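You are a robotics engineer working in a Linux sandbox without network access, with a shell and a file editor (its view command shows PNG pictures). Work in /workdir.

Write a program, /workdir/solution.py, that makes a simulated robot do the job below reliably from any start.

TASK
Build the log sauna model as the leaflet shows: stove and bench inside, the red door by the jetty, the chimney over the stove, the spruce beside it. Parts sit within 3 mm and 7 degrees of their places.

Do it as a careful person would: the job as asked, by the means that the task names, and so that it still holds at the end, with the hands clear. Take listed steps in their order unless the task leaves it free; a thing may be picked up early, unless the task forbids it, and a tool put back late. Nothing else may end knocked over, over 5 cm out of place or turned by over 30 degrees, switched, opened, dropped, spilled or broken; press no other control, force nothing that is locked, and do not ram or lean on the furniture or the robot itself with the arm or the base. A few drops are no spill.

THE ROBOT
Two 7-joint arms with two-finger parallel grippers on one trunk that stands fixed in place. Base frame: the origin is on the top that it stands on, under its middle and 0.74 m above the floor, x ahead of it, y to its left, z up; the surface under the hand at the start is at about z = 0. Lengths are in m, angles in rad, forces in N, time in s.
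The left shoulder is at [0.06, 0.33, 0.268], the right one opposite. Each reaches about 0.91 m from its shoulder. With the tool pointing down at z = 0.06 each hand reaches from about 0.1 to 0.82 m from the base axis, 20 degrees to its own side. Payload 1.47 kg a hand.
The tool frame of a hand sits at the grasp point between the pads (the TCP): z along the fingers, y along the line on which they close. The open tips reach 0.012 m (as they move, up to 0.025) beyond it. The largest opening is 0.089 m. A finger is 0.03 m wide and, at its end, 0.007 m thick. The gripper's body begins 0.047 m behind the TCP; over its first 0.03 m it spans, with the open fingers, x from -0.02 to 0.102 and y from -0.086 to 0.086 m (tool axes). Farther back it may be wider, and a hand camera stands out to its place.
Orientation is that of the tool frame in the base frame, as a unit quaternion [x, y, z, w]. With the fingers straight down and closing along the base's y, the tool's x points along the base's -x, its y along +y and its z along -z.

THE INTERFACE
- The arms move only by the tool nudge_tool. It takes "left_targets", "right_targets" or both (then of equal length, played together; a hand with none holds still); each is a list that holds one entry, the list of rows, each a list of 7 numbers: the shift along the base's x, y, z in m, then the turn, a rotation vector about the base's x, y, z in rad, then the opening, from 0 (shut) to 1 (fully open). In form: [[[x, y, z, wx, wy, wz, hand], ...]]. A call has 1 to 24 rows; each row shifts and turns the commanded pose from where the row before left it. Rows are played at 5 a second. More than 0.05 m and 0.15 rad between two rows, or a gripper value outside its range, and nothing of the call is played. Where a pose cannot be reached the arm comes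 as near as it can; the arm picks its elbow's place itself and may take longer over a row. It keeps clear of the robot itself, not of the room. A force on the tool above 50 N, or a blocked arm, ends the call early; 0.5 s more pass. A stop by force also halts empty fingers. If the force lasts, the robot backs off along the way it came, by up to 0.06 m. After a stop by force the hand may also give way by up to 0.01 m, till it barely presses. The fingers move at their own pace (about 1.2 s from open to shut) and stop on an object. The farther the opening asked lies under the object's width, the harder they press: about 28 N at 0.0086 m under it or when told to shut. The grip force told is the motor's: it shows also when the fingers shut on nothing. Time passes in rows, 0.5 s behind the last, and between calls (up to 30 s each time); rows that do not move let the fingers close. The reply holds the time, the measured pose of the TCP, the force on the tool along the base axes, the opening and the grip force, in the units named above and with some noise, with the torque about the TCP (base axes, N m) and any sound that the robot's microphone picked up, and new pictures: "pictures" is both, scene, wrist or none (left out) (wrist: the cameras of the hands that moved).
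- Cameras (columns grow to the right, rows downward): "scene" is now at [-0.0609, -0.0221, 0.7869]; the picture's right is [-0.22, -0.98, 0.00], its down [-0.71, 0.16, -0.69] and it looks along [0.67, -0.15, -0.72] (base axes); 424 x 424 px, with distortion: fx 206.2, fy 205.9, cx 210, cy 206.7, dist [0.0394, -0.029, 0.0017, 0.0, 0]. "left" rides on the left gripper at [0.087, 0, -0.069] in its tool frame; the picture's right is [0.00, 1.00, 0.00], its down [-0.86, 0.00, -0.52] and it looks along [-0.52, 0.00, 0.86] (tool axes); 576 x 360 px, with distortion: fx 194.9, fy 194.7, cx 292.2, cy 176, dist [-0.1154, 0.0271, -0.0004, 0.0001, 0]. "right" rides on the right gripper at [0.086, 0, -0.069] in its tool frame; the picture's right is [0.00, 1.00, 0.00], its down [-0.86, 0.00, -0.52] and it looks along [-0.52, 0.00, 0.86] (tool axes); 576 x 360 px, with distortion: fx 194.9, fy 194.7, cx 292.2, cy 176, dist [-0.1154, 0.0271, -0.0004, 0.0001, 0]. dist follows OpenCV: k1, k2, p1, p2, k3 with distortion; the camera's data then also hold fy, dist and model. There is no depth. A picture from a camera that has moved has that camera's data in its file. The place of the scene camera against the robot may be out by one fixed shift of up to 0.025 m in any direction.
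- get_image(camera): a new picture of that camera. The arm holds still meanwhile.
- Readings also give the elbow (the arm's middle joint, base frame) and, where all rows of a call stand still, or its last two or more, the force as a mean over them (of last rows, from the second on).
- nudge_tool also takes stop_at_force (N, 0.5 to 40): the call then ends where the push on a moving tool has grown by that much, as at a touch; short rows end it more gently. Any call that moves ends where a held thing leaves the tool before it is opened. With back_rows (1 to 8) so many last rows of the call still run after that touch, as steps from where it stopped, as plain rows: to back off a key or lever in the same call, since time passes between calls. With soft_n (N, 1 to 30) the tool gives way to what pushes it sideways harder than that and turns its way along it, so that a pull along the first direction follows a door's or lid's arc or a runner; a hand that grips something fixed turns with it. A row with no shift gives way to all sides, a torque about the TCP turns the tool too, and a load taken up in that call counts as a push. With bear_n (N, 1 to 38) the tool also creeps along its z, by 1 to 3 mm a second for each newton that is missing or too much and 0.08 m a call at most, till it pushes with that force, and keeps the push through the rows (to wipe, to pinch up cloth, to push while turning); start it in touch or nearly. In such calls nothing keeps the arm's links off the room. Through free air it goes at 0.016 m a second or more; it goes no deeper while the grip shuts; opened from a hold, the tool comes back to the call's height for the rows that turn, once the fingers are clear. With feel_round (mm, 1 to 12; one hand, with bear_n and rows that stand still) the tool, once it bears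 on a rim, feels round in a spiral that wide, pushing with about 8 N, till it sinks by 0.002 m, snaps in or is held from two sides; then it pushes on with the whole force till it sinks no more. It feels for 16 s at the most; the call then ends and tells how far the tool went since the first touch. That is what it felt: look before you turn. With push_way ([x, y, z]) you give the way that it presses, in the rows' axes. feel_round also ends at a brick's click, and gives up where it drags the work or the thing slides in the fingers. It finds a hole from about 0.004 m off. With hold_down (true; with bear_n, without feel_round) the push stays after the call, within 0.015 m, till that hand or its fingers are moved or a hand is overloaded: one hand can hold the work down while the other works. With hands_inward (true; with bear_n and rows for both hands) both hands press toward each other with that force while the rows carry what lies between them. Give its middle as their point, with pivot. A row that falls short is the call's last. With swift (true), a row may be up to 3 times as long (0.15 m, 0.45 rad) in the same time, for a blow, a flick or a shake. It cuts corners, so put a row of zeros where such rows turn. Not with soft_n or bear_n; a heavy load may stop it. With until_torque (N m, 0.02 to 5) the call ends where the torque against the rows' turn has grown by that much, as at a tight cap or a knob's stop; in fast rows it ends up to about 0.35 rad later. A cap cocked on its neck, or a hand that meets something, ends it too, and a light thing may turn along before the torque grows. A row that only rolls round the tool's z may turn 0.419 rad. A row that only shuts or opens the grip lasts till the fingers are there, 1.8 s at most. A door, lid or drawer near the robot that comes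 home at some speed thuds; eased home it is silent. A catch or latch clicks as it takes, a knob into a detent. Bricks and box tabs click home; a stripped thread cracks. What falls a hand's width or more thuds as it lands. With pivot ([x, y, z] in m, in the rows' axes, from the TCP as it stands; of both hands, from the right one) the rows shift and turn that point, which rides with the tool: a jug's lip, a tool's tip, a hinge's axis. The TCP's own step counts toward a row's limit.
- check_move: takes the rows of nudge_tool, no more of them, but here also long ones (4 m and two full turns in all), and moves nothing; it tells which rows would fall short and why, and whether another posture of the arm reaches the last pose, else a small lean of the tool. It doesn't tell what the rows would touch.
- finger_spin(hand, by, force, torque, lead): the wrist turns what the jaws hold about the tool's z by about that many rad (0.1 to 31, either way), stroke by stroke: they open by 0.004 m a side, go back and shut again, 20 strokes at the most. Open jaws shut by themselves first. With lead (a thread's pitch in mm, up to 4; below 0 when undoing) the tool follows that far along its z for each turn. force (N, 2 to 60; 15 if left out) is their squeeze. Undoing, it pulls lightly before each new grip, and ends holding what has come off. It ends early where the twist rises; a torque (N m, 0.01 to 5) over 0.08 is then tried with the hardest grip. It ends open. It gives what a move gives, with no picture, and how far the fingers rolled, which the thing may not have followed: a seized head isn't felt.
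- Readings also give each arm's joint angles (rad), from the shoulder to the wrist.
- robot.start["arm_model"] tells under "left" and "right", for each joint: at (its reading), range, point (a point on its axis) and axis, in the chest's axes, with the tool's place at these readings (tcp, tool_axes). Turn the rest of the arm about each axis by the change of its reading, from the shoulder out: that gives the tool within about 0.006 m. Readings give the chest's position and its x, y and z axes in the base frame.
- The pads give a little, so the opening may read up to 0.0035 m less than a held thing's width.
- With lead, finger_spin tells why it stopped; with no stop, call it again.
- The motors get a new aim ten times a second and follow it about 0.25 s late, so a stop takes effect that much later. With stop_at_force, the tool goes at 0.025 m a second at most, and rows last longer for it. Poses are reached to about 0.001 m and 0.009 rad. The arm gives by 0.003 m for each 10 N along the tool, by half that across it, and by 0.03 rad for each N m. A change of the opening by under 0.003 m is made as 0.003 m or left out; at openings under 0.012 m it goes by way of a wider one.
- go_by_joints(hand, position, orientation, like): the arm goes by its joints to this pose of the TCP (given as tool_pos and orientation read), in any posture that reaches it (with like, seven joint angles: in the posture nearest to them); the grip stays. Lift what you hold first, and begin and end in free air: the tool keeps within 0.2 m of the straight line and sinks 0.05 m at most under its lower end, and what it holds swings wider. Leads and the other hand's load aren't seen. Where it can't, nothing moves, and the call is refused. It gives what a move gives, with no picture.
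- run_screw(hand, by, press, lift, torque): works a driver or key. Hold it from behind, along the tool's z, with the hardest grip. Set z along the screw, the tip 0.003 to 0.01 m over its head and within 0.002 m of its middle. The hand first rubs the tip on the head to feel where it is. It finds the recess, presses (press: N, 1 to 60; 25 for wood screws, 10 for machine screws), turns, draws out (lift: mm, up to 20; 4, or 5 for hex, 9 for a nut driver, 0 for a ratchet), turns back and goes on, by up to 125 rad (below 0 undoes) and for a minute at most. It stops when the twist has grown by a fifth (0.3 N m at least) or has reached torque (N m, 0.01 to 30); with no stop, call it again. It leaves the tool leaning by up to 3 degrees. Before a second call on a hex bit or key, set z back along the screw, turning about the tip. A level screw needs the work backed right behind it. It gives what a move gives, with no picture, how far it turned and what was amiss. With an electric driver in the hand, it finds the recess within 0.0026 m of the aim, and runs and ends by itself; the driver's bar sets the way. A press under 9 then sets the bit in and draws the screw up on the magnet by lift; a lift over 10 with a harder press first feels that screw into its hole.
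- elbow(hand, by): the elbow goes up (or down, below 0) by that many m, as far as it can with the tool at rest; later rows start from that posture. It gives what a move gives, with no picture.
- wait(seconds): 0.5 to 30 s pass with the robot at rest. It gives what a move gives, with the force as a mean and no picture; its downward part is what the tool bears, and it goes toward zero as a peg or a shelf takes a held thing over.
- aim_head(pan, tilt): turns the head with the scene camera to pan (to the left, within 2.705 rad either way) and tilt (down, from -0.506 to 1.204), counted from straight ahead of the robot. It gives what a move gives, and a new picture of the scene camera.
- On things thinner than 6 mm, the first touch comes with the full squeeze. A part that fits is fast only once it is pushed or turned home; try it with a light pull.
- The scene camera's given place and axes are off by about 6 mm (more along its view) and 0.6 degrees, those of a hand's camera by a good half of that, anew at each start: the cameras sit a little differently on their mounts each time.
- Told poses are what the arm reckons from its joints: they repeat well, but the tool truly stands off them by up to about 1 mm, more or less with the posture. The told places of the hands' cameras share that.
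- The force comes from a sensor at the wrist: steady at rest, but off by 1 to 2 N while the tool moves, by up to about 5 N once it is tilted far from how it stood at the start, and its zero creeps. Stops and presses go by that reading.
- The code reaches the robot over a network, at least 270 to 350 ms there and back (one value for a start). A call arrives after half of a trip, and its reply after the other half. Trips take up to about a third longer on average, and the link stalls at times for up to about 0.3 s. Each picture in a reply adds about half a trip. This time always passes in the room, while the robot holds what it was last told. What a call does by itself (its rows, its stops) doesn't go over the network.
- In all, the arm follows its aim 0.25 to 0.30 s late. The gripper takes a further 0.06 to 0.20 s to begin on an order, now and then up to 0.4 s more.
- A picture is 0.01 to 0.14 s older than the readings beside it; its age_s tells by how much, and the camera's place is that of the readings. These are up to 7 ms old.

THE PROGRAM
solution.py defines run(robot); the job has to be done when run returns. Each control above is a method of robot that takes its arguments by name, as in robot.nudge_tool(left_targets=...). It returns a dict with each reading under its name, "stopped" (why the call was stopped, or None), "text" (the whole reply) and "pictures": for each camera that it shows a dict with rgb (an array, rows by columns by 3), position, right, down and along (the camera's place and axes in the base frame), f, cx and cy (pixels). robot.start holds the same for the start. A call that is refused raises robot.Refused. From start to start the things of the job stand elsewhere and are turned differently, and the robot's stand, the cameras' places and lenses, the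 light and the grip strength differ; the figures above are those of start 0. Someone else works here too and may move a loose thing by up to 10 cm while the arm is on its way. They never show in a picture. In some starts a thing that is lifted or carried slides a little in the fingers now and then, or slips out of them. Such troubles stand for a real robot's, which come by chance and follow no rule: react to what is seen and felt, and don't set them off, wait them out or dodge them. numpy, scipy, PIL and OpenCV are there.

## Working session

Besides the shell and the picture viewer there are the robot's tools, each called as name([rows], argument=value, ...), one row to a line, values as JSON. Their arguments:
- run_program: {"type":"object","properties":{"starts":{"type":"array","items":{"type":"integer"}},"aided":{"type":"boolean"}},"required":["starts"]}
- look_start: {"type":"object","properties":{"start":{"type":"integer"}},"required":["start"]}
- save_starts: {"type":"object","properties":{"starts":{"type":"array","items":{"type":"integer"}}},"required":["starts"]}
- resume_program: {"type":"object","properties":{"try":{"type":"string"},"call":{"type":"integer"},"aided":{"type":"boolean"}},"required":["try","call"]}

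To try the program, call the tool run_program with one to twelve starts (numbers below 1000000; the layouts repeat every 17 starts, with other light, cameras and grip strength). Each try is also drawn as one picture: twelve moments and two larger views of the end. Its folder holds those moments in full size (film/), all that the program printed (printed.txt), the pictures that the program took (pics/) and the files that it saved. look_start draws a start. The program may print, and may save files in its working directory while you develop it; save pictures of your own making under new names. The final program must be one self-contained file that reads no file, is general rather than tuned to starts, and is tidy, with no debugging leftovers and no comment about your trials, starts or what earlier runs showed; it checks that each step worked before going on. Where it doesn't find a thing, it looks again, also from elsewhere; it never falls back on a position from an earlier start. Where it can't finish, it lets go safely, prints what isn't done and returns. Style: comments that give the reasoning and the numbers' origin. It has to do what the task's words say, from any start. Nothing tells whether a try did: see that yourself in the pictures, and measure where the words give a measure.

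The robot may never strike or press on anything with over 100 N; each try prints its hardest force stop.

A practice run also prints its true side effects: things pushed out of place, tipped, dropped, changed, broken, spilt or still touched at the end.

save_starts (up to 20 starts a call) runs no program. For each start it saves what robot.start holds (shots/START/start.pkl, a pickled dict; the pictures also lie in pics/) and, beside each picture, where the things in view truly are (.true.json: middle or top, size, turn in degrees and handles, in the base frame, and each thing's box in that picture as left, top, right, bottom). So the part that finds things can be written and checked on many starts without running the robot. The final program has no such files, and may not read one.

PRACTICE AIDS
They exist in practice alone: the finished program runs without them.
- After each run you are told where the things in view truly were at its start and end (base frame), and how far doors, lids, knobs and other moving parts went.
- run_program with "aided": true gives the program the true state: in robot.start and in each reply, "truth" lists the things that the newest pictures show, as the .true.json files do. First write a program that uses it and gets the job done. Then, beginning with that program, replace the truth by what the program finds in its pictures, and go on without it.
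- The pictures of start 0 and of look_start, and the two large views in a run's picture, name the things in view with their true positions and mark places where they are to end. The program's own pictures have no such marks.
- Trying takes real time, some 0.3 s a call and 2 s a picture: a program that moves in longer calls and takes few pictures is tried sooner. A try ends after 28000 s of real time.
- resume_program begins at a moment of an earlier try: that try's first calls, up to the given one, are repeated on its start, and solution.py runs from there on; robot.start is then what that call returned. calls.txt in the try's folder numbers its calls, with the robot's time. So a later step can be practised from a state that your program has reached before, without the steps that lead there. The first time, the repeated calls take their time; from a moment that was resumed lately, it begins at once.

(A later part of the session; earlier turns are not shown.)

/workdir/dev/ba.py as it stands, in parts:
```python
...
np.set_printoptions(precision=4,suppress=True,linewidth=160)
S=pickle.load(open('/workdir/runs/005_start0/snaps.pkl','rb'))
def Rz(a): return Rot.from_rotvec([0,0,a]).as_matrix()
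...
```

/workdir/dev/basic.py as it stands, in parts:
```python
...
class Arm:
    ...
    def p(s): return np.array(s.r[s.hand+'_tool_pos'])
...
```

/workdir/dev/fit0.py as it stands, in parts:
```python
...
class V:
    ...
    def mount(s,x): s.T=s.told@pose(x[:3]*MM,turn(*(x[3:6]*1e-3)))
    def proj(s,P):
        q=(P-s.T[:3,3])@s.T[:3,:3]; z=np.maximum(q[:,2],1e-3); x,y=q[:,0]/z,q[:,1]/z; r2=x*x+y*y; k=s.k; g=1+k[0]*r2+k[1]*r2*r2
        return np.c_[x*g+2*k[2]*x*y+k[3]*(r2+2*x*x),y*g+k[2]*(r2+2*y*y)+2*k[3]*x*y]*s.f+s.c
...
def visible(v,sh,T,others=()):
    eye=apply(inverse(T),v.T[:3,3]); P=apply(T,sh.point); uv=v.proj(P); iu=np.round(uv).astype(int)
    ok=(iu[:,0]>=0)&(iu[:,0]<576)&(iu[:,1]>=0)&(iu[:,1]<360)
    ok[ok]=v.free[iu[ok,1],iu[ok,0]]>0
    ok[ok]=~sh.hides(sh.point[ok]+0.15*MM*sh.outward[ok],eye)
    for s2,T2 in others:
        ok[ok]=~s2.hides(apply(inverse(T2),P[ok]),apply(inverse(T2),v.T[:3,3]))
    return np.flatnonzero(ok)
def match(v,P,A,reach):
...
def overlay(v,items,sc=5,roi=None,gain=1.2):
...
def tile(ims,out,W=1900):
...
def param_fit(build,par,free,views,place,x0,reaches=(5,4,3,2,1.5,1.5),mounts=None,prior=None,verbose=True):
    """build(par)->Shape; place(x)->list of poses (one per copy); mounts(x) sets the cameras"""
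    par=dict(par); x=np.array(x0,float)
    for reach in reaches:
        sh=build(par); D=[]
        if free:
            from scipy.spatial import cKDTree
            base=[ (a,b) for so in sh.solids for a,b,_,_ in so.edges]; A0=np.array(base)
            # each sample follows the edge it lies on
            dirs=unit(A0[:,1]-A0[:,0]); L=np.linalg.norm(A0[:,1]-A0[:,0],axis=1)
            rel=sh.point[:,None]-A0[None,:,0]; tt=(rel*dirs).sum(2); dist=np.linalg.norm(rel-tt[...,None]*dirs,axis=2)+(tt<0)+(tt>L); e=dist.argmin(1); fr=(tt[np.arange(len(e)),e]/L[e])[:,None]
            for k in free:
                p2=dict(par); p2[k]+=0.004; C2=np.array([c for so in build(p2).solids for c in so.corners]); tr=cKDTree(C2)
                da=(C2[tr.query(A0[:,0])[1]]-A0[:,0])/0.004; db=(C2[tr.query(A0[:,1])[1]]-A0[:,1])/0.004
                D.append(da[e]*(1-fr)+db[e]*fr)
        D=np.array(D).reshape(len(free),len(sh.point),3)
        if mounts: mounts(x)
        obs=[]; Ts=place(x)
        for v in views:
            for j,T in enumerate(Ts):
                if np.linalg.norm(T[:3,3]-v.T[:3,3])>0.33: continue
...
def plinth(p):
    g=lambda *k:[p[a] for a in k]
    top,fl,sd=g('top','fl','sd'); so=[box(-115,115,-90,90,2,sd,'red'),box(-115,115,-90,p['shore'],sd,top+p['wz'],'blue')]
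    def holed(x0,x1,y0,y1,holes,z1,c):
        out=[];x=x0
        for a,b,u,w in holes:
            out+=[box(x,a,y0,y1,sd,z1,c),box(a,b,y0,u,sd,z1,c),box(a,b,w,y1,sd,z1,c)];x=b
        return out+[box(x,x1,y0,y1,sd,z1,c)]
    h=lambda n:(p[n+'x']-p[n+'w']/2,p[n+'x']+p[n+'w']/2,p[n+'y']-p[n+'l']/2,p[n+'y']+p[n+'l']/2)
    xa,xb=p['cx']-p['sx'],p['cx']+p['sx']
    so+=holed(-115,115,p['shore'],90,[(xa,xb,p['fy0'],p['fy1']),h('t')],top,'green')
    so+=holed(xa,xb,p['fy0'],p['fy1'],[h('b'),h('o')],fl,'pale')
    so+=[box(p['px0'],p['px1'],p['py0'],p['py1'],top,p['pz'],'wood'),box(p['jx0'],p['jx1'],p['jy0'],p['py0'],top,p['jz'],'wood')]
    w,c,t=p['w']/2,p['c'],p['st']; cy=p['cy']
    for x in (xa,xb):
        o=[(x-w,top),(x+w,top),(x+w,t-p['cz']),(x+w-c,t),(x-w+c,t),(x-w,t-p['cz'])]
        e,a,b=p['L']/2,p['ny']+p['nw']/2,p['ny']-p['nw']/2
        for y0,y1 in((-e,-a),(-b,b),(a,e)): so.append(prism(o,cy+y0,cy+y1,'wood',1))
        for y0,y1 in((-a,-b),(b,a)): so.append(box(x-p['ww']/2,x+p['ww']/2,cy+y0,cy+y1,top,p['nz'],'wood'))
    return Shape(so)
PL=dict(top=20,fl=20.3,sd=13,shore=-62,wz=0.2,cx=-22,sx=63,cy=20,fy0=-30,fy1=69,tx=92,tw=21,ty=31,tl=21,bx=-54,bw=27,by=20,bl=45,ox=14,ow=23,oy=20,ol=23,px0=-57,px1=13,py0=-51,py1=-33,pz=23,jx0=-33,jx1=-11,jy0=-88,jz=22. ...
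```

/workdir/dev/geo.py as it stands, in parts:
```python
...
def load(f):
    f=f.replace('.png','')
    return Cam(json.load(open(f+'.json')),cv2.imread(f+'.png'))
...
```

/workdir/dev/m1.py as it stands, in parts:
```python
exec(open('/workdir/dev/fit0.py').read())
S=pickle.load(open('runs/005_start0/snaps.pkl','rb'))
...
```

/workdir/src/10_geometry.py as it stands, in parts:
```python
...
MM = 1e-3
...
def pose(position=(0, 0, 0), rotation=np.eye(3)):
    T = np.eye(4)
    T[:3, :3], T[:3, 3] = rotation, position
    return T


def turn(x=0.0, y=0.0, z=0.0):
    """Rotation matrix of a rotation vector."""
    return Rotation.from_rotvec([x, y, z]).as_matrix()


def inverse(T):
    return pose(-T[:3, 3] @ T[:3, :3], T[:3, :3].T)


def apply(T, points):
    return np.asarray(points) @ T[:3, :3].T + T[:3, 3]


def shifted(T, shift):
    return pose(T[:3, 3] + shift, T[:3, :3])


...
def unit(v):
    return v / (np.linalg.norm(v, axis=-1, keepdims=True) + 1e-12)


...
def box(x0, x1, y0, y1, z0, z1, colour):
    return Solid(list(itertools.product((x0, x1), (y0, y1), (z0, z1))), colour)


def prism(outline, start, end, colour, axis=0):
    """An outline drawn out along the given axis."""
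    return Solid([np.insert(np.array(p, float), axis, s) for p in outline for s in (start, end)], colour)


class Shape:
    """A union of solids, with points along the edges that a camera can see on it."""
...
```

View /workdir/v/a.png

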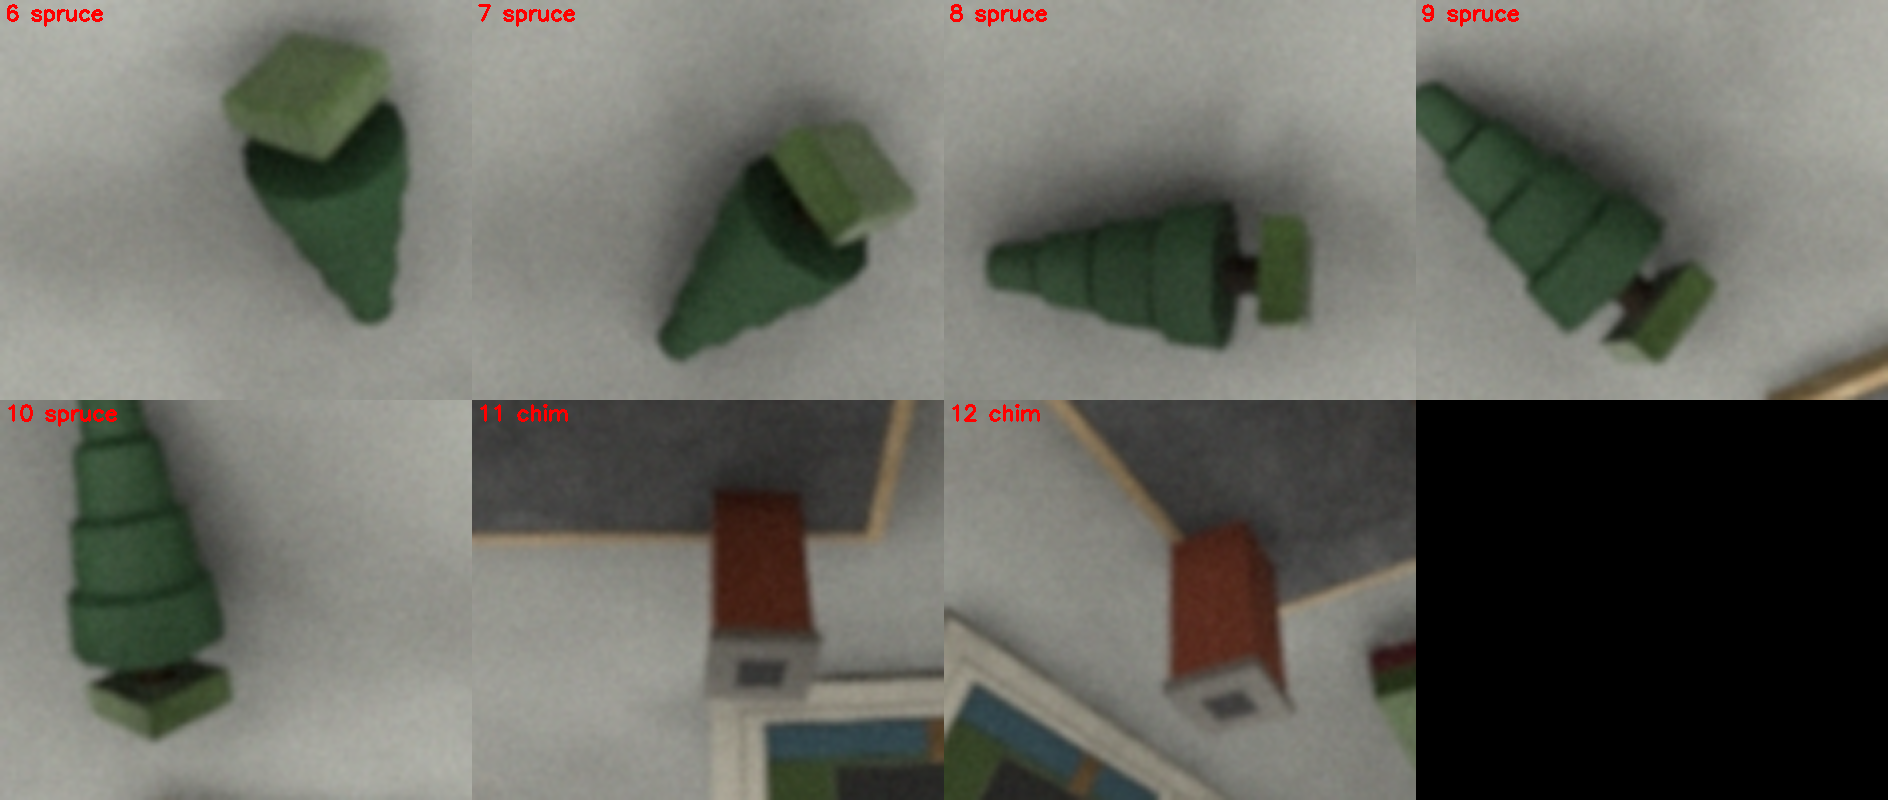

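View /workdir/v/b.png

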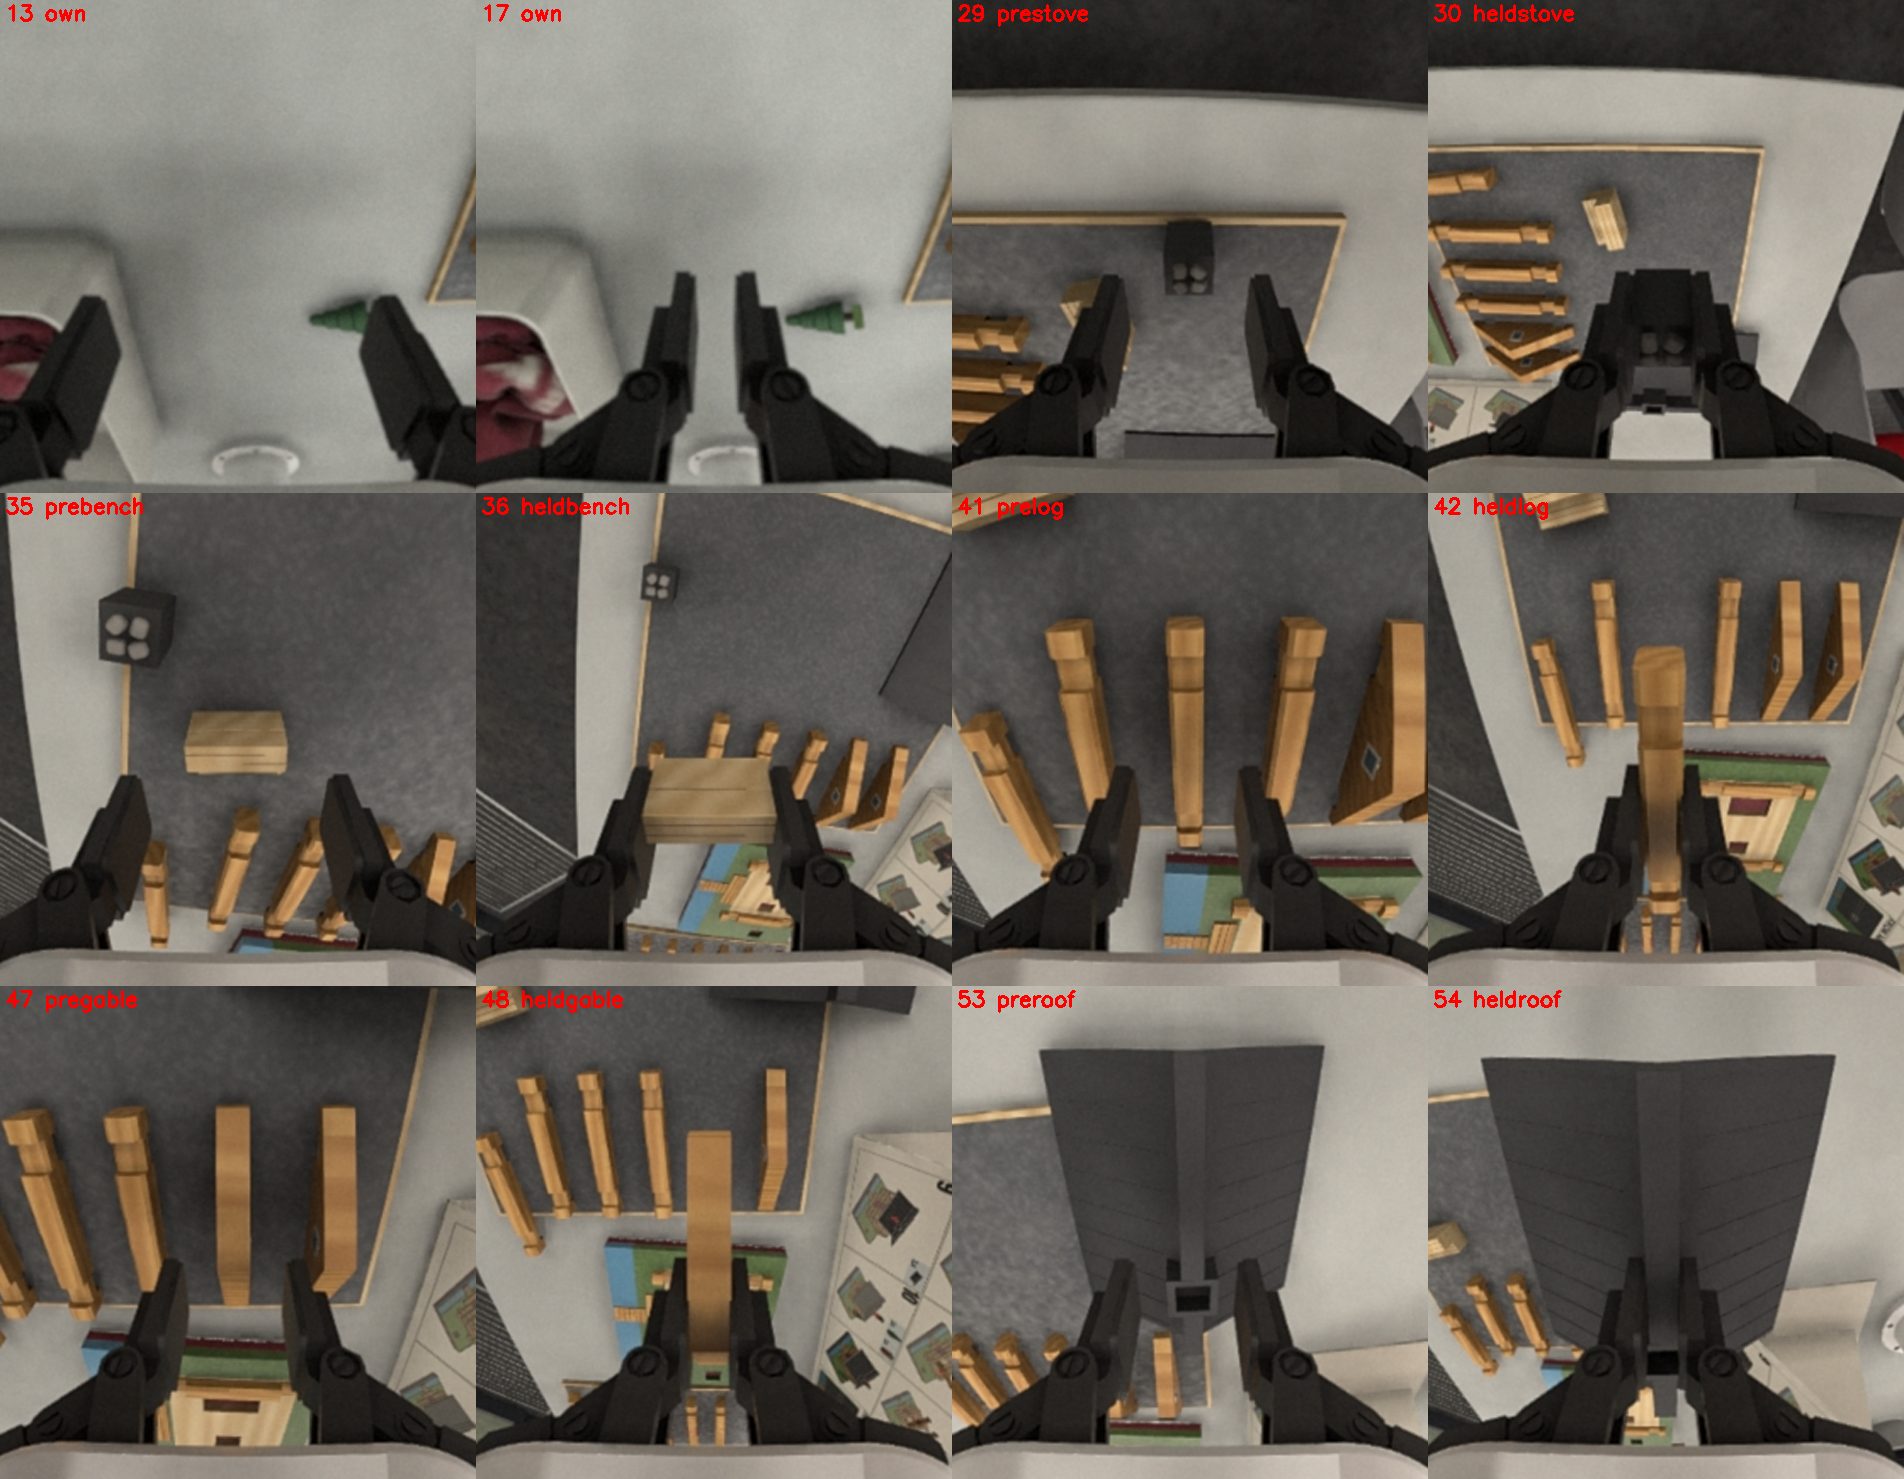

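```bash
cd /workdir; cat dev/m1.py | head -40; cat > dev/fit1.py <<'E'
exec(open('/workdir/dev/fit0.py').read().replace("C2=np.array([c for so in build(p2).solids for c in so.corners])","C2=np.array([c for so in build(p2) for c in so.corners])").replace("sh=build(par); D=[]","sh=Shape(build(par),SP[0]); D=[]").replace("    return Shape(so)\n","    return so\n"))
SP=[2.5*MM]
S5=pickle.load(open('/workdir/runs/005_start0/snaps.pkl','rb')); S6=pickle.load(open('/workdir/runs/006_start0/snaps.pkl','rb'))
def rod(a,b,r,hx):
    ring=[(c[0]+r_*np.cos(t),c[1]+r_*np.sin(t)) for c,r_ in ((a,r[0]),(b,r[1])) for t in np.arange(8)*np.pi/4]
    return prism(ring,-hx,hx,'black')
def gripper(w):
    h=w/2; tip=12+np.sqrt(55**2-(h-9)**2)-42.04; j=np.array([h+26,tip-61]); i=j+[-15,15]; so=[]
    for s in (1,-1):
        m=np.array([s,1])
        so+=[box(-16,16,s*h,s*(h+7),tip-40,tip,'black'),box(-9,9,s*(h+7),s*(h+13),tip-45,tip-8,'black'),
             rod(i*m,j*m,(7,7),8),rod(j*m,np.array([35,-91])*m,(8,12),7),rod(i*m,np.array([20,-76])*m,(6,6),15)]
    so+=[prism([(-26,-62),(26,-62),(37,-150),(-37,-150)],-48,48,'white',1),box(76,102,-22,22,-92,-52,'black')]
    return so
E
cat > dev/m2.py <<'E'
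exec(open('/workdir/dev/fit1.py').read())
d=pickle.load(open('dev/pl.pkl','rb')); print(d)
E
python3 dev/m2.py
```

```text
exec(open('/workdir/dev/fit0.py').read())
S=pickle.load(open('runs/005_start0/snaps.pkl','rb'))
for mode in ('cam','tool'):
    views=[V(s,mode) for s in S[:13]]
    def mounts(x):
        for v in views: v.mount(x[3:9])
    place=lambda x:[pose([0.486+x[0]*MM,-0.16+x[1]*MM,x[9]*MM],turn(z=np.radians(87+x[2])))]
    m0=np.array([0.0067,0.0032,-0.0053])@views[0].tool[:3,:3].T@views[0].told[:3,:3]*1000
    x=np.r_[0,0,0,m0,0,0,0,0]
    par,x=param_fit(plinth,PL,[],views,place,x,(7,6,5,4,3),mounts,prior=lambda y:y[9:10]*10)
    fr=[k for k in PL if k not in('wz','top')]
    par,x=param_fit(plinth,par,fr,views,place,x,(3,2,1.5,1.5,1.2),mounts)
    if mode=='cam':
        sh=plinth(par); tile([overlay(views[i],[(sh,place(x)[0])],4) for i in (7,12)],'v/a.png'); pickle.dump((par,x),open('dev/pl.pkl','wb'))
({'top': 20, 'fl': np.float64(20.0108866554439), 'sd': np.float64(12.313294179967826), 'shore': np.float64(-61.95848658345372), 'wz': 0.2, 'cx': np.float64(-21.988059784479542), 'sx': np.float64(62.15254751725436), 'cy': np.float64(17.900753910204894), 'fy0': np.float64(-31.177799481054187), 'fy1': np.float64(67.13069086645756), 'tx': np.float64(92.07066297904859), 'tw': np.float64(20.8924302278748), 'ty': np.float64(29.921842758074508), 'tl': np.float64(20.89189792687628), 'bx': np.float64(-55.035347974654975), 'bw': np.float64(26.848126497641566), 'by': np.float64(17.9549784677778), 'bl': np.float64(44.830664506957135), 'ox': np.float64(13.08638567209118), 'ow': np.float64(22.773355954788638), 'oy': np.float64(17.941088142146885), 'ol': np.float64(22.761656792590426), 'px0': np.float64(-55.93874998771251), 'px1': np.float64(11.960502286212812), 'py0':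 np.float64(-51.46861021601865), 'py1': np.float64(-34.159321016827455), 'pz': np.float64(22.710495879575856), 'jx0': np.float64(-32.82884303981453), 'jx1': np.float64(-11.051877683554288), 'jy0': np.float64(-88.29664838809956), 'jz': np.float64(22.33972307645145), 'w': np.float64(14.088890246390445), 'c': np.float64(2.0011240645861235), 'cz': np.float64(2.3196279788118814), 'st': np.float64(29.97717134973972), 'L': np.float64(120.17409754111429), 'ny': np.float64(41.95522342474827), 'nw': np.float64(15.203545752853055), 'ww': np.float64(13.898323849703836), 'nz': np.float64(23.70705001226299)}, array([-0.171, -1.149, -0.345,  3.106, -6.382, -2.548, -7.868, -0.669,  4.34 , -6.61 ]))
```

```bash
cd /workdir; cat > dev/m2.py <<'E'
exec(open('/workdir/dev/fit1.py').read())
par=dict(top=20,fl=20,sd=12,shore=-62,wz=0.2,cx=-22,sx=62,cy=18,fy0=-31,fy1=67,tx=92,tw=20.8,ty=30,tl=20.8,bx=-55,bw=26.8,by=18,bl=44.8,ox=13,ow=22.8,oy=18,ol=22.8,px0=-56,px1=12,py0=-51.5,py1=-34,pz=22.7,jx0=-33,jx1=-11,jy0=-88.3,jz=22.4,w=14,c=2,cz=2.3,st=30,L=120,ny=42,nw=15.2,ww=14,nz=24)
SP[0]=4*MM
out={}
for hand,snaps,x0 in (('right',S5[:13],[0,-1,0,3.1,-3.1,-8.6,-7.9,-0.7,4.3]),('left',S6[:6],[0]*9)):
    views=[V(s) for s in snaps]
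    def mounts(x):
        for v in views: v.mount(x[3:9])
    place=lambda x:[pose([0.486+x[0]*MM,-0.16+x[1]*MM,0],turn(z=np.radians(87+x[2])))]
    _,x=param_fit(plinth,par,[],views,place,x0,(7,6,5,4,3,2,1.5),mounts)
    out[hand]=x[3:9]
    print('in tool axes',(views[0].tool[:3,:3].T@views[0].told[:3,:3])@x[3:6])
    place2=lambda x:[pose([0.486+x[0]*MM,-0.16+x[1]*MM,x[9]*MM],turn(z=np.radians(87+x[2])))]
    _,x2=param_fit(plinth,par,[],views,place2,np.r_[x,0],(2,1.5,1.5),mounts)
pickle.dump(out,open('dev/mounts.pkl','wb'))
ims=[]
for i in (13,15,17):
    v=V(S6[i]); v.mount(out['left']); v.free[:]=1
    ims.append(overlay(v,[(Shape(gripper(v.r['left_opening']*1000),1.5*MM),v.tool)],3,(60,190,380,330),2.0))
for i in (19,21,23,24,27,28,33,37):
    v=V(S6[i]); v.mount(out['left']); v.free[:]=1; r=v.r
    T=pose(r['right_tool_pos'],Rotation.from_quat(r['right_orientation']).as_matrix())
    ims.append(overlay(v,[(Shape(gripper(r['right_opening']*1000),2*MM),T)],3 if i>24 else 3,(190,0,395,175),1.6))
tile(ims,'v/a.png',1920)
E
time python3 dev/m2.py
```

```text
n 13054 med 0.177 cost 350.2 [-0.151 -1.113 -0.329  3.146 -2.931 -8.144 -7.716 -0.881  4.062] {}
in tool axes [ 6.726  3.154 -5.442]
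n 13054 med 0.177 cost 349.6 [-0.156 -1.119 -0.334  3.156 -4.892 -4.896 -7.711 -0.927  4.157 -3.795] {}
n 6491 med 0.224 cost 191.5 [ 0.954  0.918 -0.323  1.564 -1.416  0.144 -1.848 -2.387  3.137] {}
in tool axes [1.136 1.567 0.852]
n 6490 med 0.22 cost 189.3 [ 0.908  0.996 -0.357  1.616 -0.826 -0.304 -0.898 -2.784  3.593  0.589] {}
real	0m11.422s
user	0m21.883s
sys	0m0.550s
```

View /workdir/v/a.png

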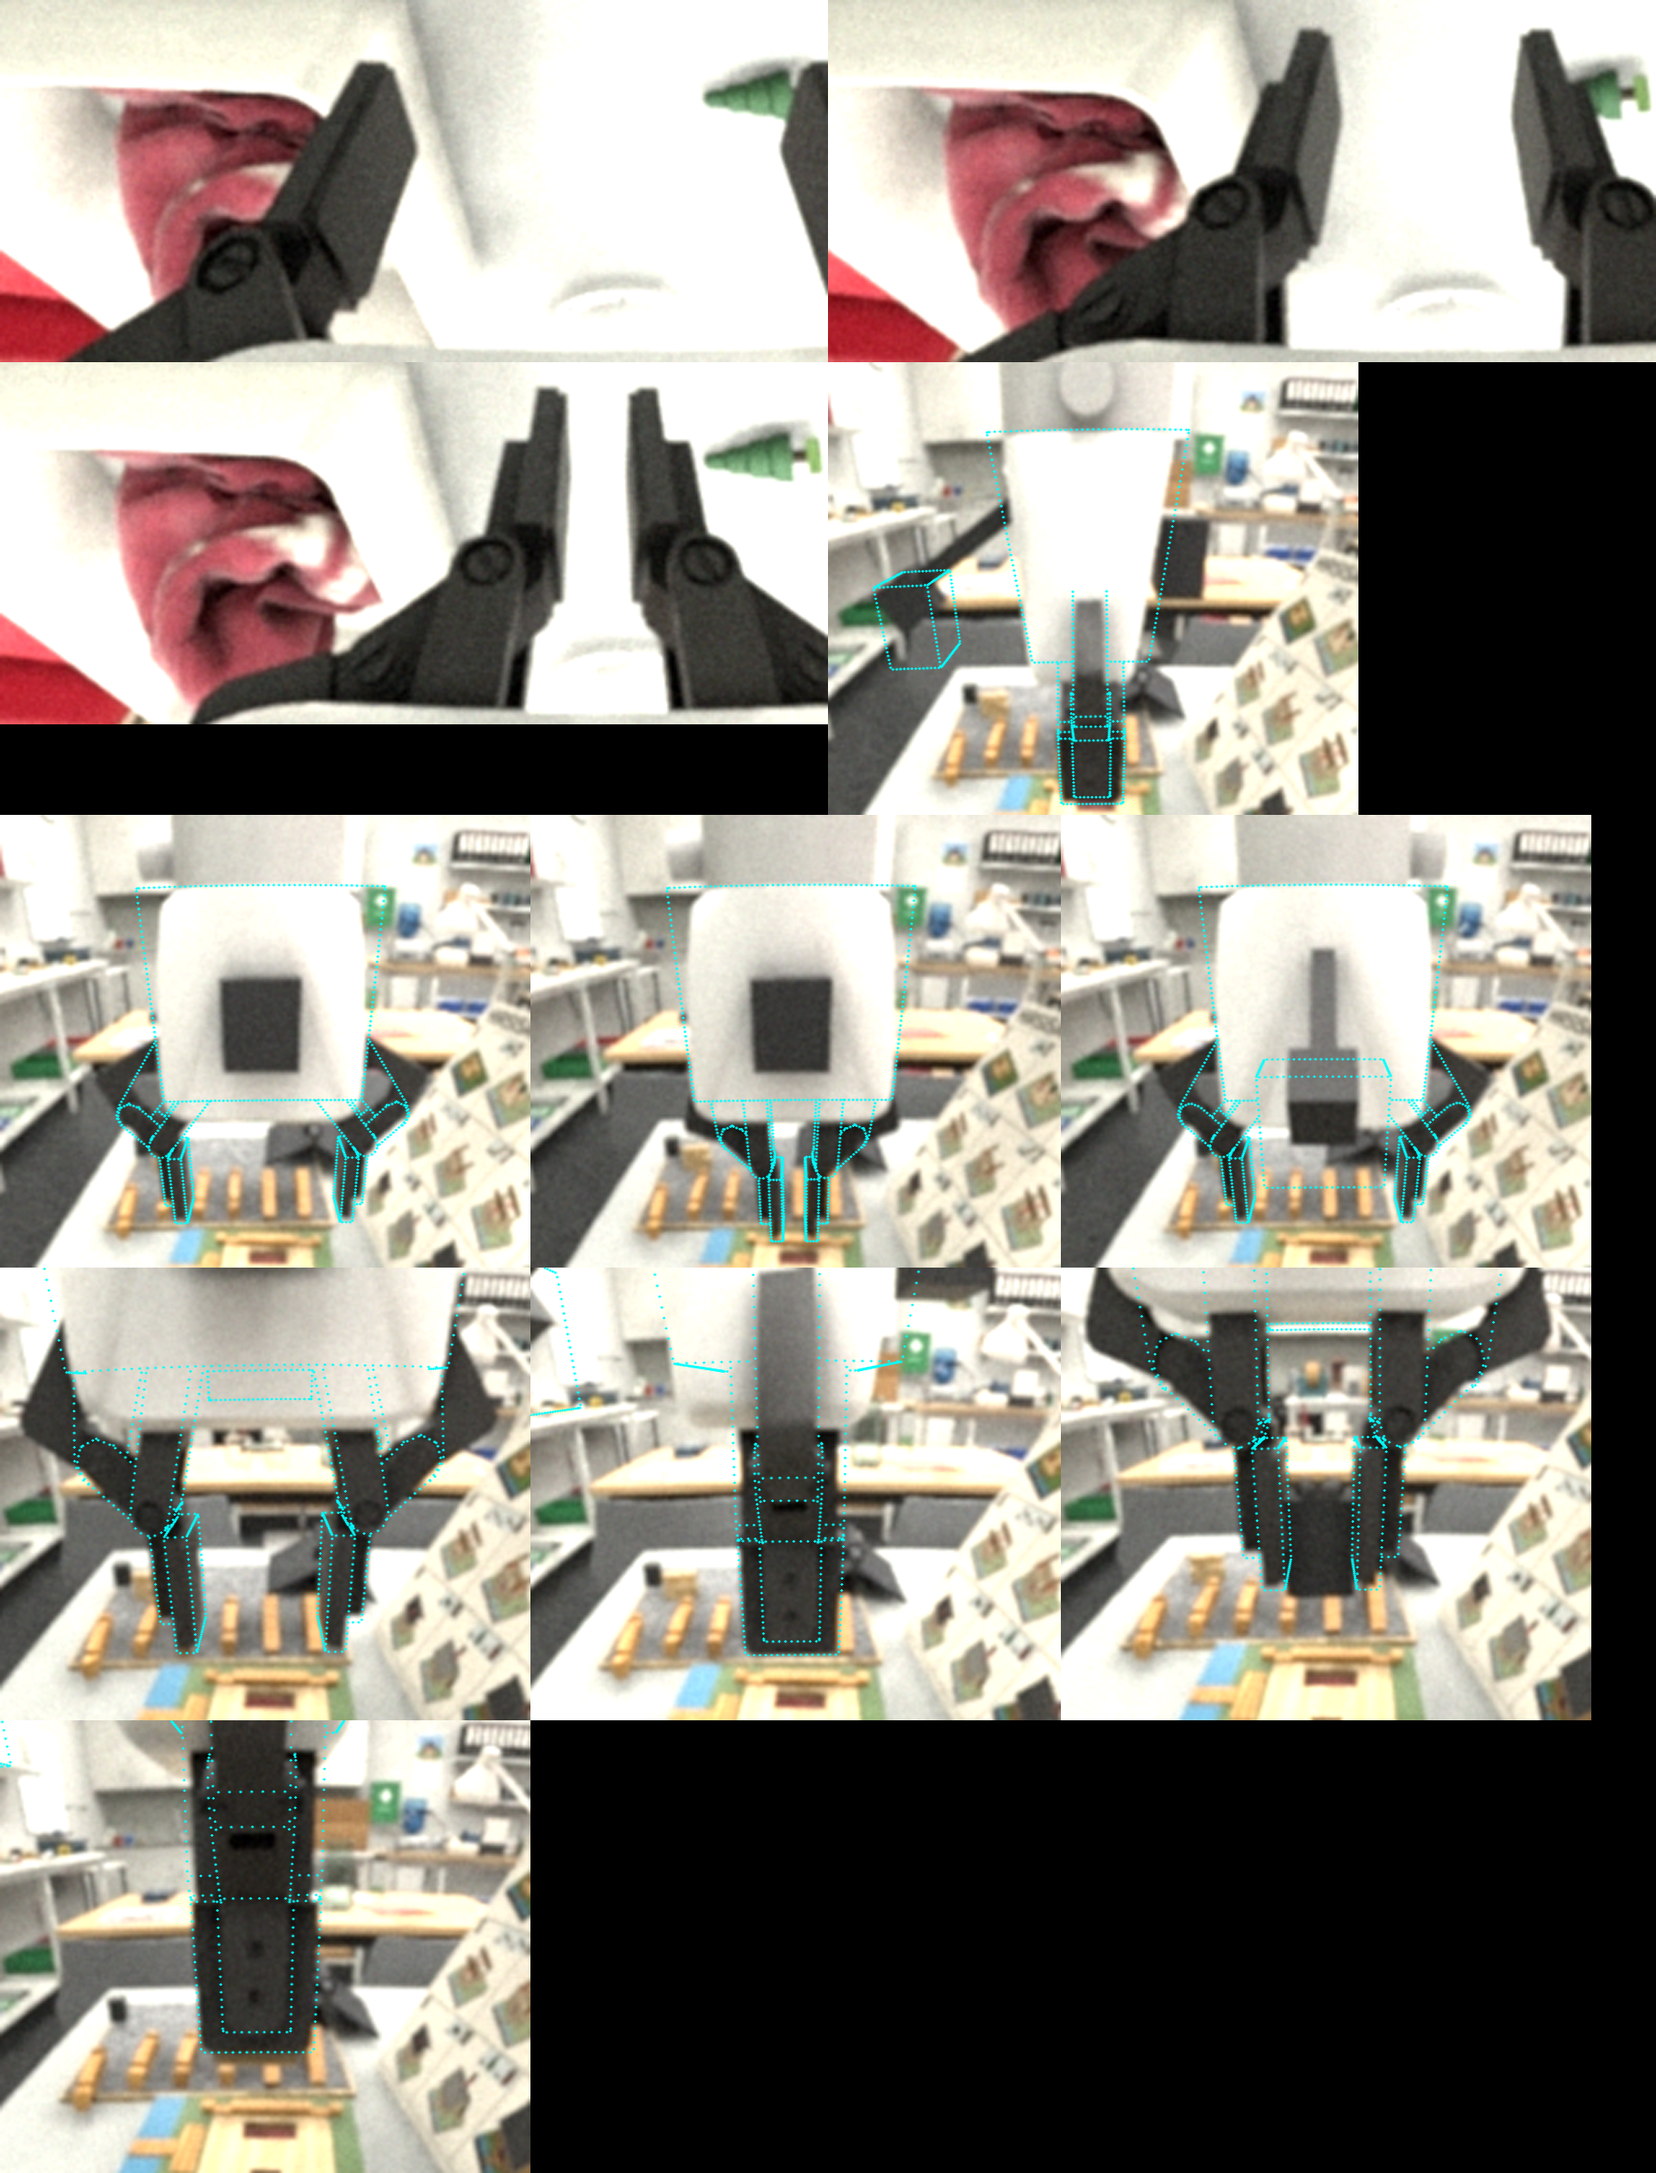

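```bash
cd /workdir; cat >> dev/fit1.py <<'E'
def gripper(w,own=False):
    h=w/2; tip=12+np.sqrt(55**2-(h-9)**2)-42.04; j=np.array([h+26,tip-61]); i=j+[-15,15]; so=[]
    a=np.array([35,-91]); d=(j-a)/55; k=a+38*d+19*np.array([d[1],-d[0]])
    for s in (1,-1):
        m=np.array([s,1])
        so+=[box(-16,16,s*h,s*(h+7),tip-40,tip,'black'),box(-9,9,s*(h+7),s*(h+13),tip-45,tip-8,'black'),
             rod(i*m,j*m,(7,7),8),rod(j*m,k*m,(7,6),7),rod(k*m,a*m,(6,8),7),rod(i*m,np.array([20,-76])*m,(6,6),15)]
    so+=[prism([(-22,-53),(22,-53),(36,-150),(-36,-150)],-48,48,'white',1)]
    return so
MOUNT=pickle.load(open('/workdir/dev/mounts.pkl','rb'))
def rtool(v): return pose(v.r['right_tool_pos'],Rotation.from_quat(v.r['right_orientation']).as_matrix())
def mkview(s):
    v=V(s); v.mount(MOUNT[v.hand]); v.free[:305]=1; v.free[:3]=0; v.occ=[(Shape(gripper(v.r[v.hand+'_opening']*1000),1),v.tool)]
    if v.hand=='left' and 'right_tool_pos' in v.r: v.occ.append((Shape(gripper(v.r['right_opening']*1000),1),rtool(v)))
    return v
def shape_fit(build,par,free,items,reaches=(4,3,2,1.5,1.5),spacing=1.2,loose=0.7,show=None,sc=5,gain=1.3):
    """items: [view,T,group]; the poses of a group share a twist in the part's frame, each may shift by `loose` mm"""
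    from scipy.spatial import cKDTree
    par=dict(par); G=max(g for _,_,g in items)+1; n=len(items); x=np.zeros(6*G+3*n)
    def poses(x): return [shifted(T@pose(x[6*g:6*g+3]*MM,turn(*(x[6*g+3:6*g+6]*0.02))),x[6*G+3*k:6*G+3*k+3]*MM) for k,(v,T,g) in enumerate(items)]
    for it,reach in enumerate(reaches):
        sh=Shape(build(par),spacing*MM); D=[]; fr_=free if it>=1 else []
        A0=np.array([(a,b) for so in sh.solids for a,b,_,_ in so.edges]); dirs=unit(A0[:,1]-A0[:,0]); L=np.linalg.norm(A0[:,1]-A0[:,0],axis=1)
        rel=sh.point[:,None]-A0[None,:,0]; tt=(rel*dirs).sum(2); e=(np.linalg.norm(rel-tt[...,None]*dirs,axis=2)+(tt<0)+(tt>L)).argmin(1); fr=(tt[np.arange(len(e)),e]/L[e])[:,None]
        for k in fr_:
            p2=dict(par); p2[k]+=0.01; C2=np.array([c for so in build(p2) for c in so.corners]); tr=cKDTree(C2)
            D.append(((C2[tr.query(A0[:,0])[1]]-A0[:,0])[e]*(1-fr)+(C2[tr.query(A0[:,1])[1]]-A0[:,1])[e]*fr)/0.01)
        D=np.array(D).reshape(len(fr_),len(sh.point),3); obs=[]
        for k,((v,_,_),T) in enumerate(zip(items,poses(x))):
            i=visible(v,sh,T,v.occ)
            eye=unit(apply(inverse(T),v.T[:3,3])-sh.point[i]); 
            if len(i)>5: obs.append((v,k,i,*match(v,apply(T,sh.point[i]),sh.along[i]@T[:3,:3].T,reach)))
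        def res(y):
            Ts=poses(y[:len(x)]); pts=sh.point+np.tensordot(y[len(x):],D,1)
            return np.concatenate([((v.proj(apply(Ts[k],pts[i]))-uv)*nn).sum(1)*w for v,k,i,uv,nn,w in obs]+[y[len(x):]*0.5,y[6*G:len(x)]*0.5/loose,y[:6*G]*0.02])
        r=least_squares(res,np.r_[x,np.zeros(len(fr_))],loss='cauchy',f_scale=reach/5,max_nfev=8); x=r.x[:len(x)]
        for k,d in zip(fr_,r.x[len(x):]): par[k]+=d
    print('med',np.median(np.abs(r.fun[r.fun!=0])).round(3),x[:6*G],{k:round(float(par[k]),2) for k in free})
    if show:
        sh=Shape(build(par),2*MM); ims=[]
        for (v,_,_),T in zip(items,poses(x)):
            uv=v.proj(apply(T,sh.corners)); lo=np.maximum(uv.min(0)-6,0).astype(int); hi=np.minimum(uv.max(0)+6,[575,359]).astype(int)
            im=cv2.resize(np.clip(v.rgb[lo[1]:hi[1],lo[0]:hi[0],::-1]*float(gain),0,255).astype('u1'),None,fx=sc,fy=sc,interpolation=cv2.INTER_CUBIC)
            for u in (v.proj(apply(T,sh.point[visible(v,sh,T,v.occ)]))-lo+.5)*sc-.5: cv2.circle(im,tuple(np.round(u*16).astype(int)),14,(255,255,0),-1,cv2.LINE_AA,4)
            ims.append(im)
        tile(ims,show)
    return par,poses(x)
def log(p):
    w,h,c,cz,wz=p['w']/2,p['h']/2,p['c'],p['cz'],p['h']/2-p['d']; e,a,b=p['L']/2,p['n']+p['nw']/2,p['n']-p['nw']/2
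    o=[(sy*y,sz*z) for sy in(1,-1) for sz in(1,-1) for y,z in((w,h-cz),(w-c,h))]
    so=[prism(o,x0,x1,'wood') for x0,x1 in((-e,-a),(-b,b),(a,e))]
    return so+[box(x0,x1,-p['ww']/2,p['ww']/2,-wz,wz,'wood') for x0,x1 in((-a,-b),(b,a))]
def held(idx,c,yaw,ztool,g=1):
    """items of a part picked at c with the right tool"""
    H=inverse(pose([c[0],c[1],ztool],turn(z=np.radians(yaw))@np.diag([-1.,1,-1])))@pose(c,turn(z=np.radians(yaw)))
    out=[]
    for i in idx:
        v=mkview(S6[i]); T=rtool(v)@H
        out.append([v,shifted(T,[0.001,0.002,0]) if v.hand=='left' else T,g])
    return out
E
cat > dev/m3.py <<'E'
exec(open('/workdir/dev/fit1.py').read())
P=dict(L=120,w=14,h=20,c=2,cz=2,d=6,n=42,nw=15.2,ww=14)
T=pose([0.555,-0.377,0.019],turn(z=np.radians(91)))
items=[[mkview(s),T,0] for s in S5[19:22]+[S6[41]]]+held(range(42,47),[0.555,-0.377,0.019],91,0.0343)
shape_fit(log,P,[k for k in P if k!='L'],items,show='v/a.png',sc=6)
E
time python3 dev/m3.py
```

```text
med 0.171 [-1.289  0.469 -1.05   0.694  0.032  0.187  0.168  0.583 -0.5    1.092  0.111  0.089] {'w': 14.18, 'h': 19.48, 'c': 2.0, 'cz': 1.95, 'd': 5.39, 'n': 42.03, 'nw': 15.11, 'ww': 14.12}
real	0m4.666s
user	0m5.104s
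sys	0m0.114s
```

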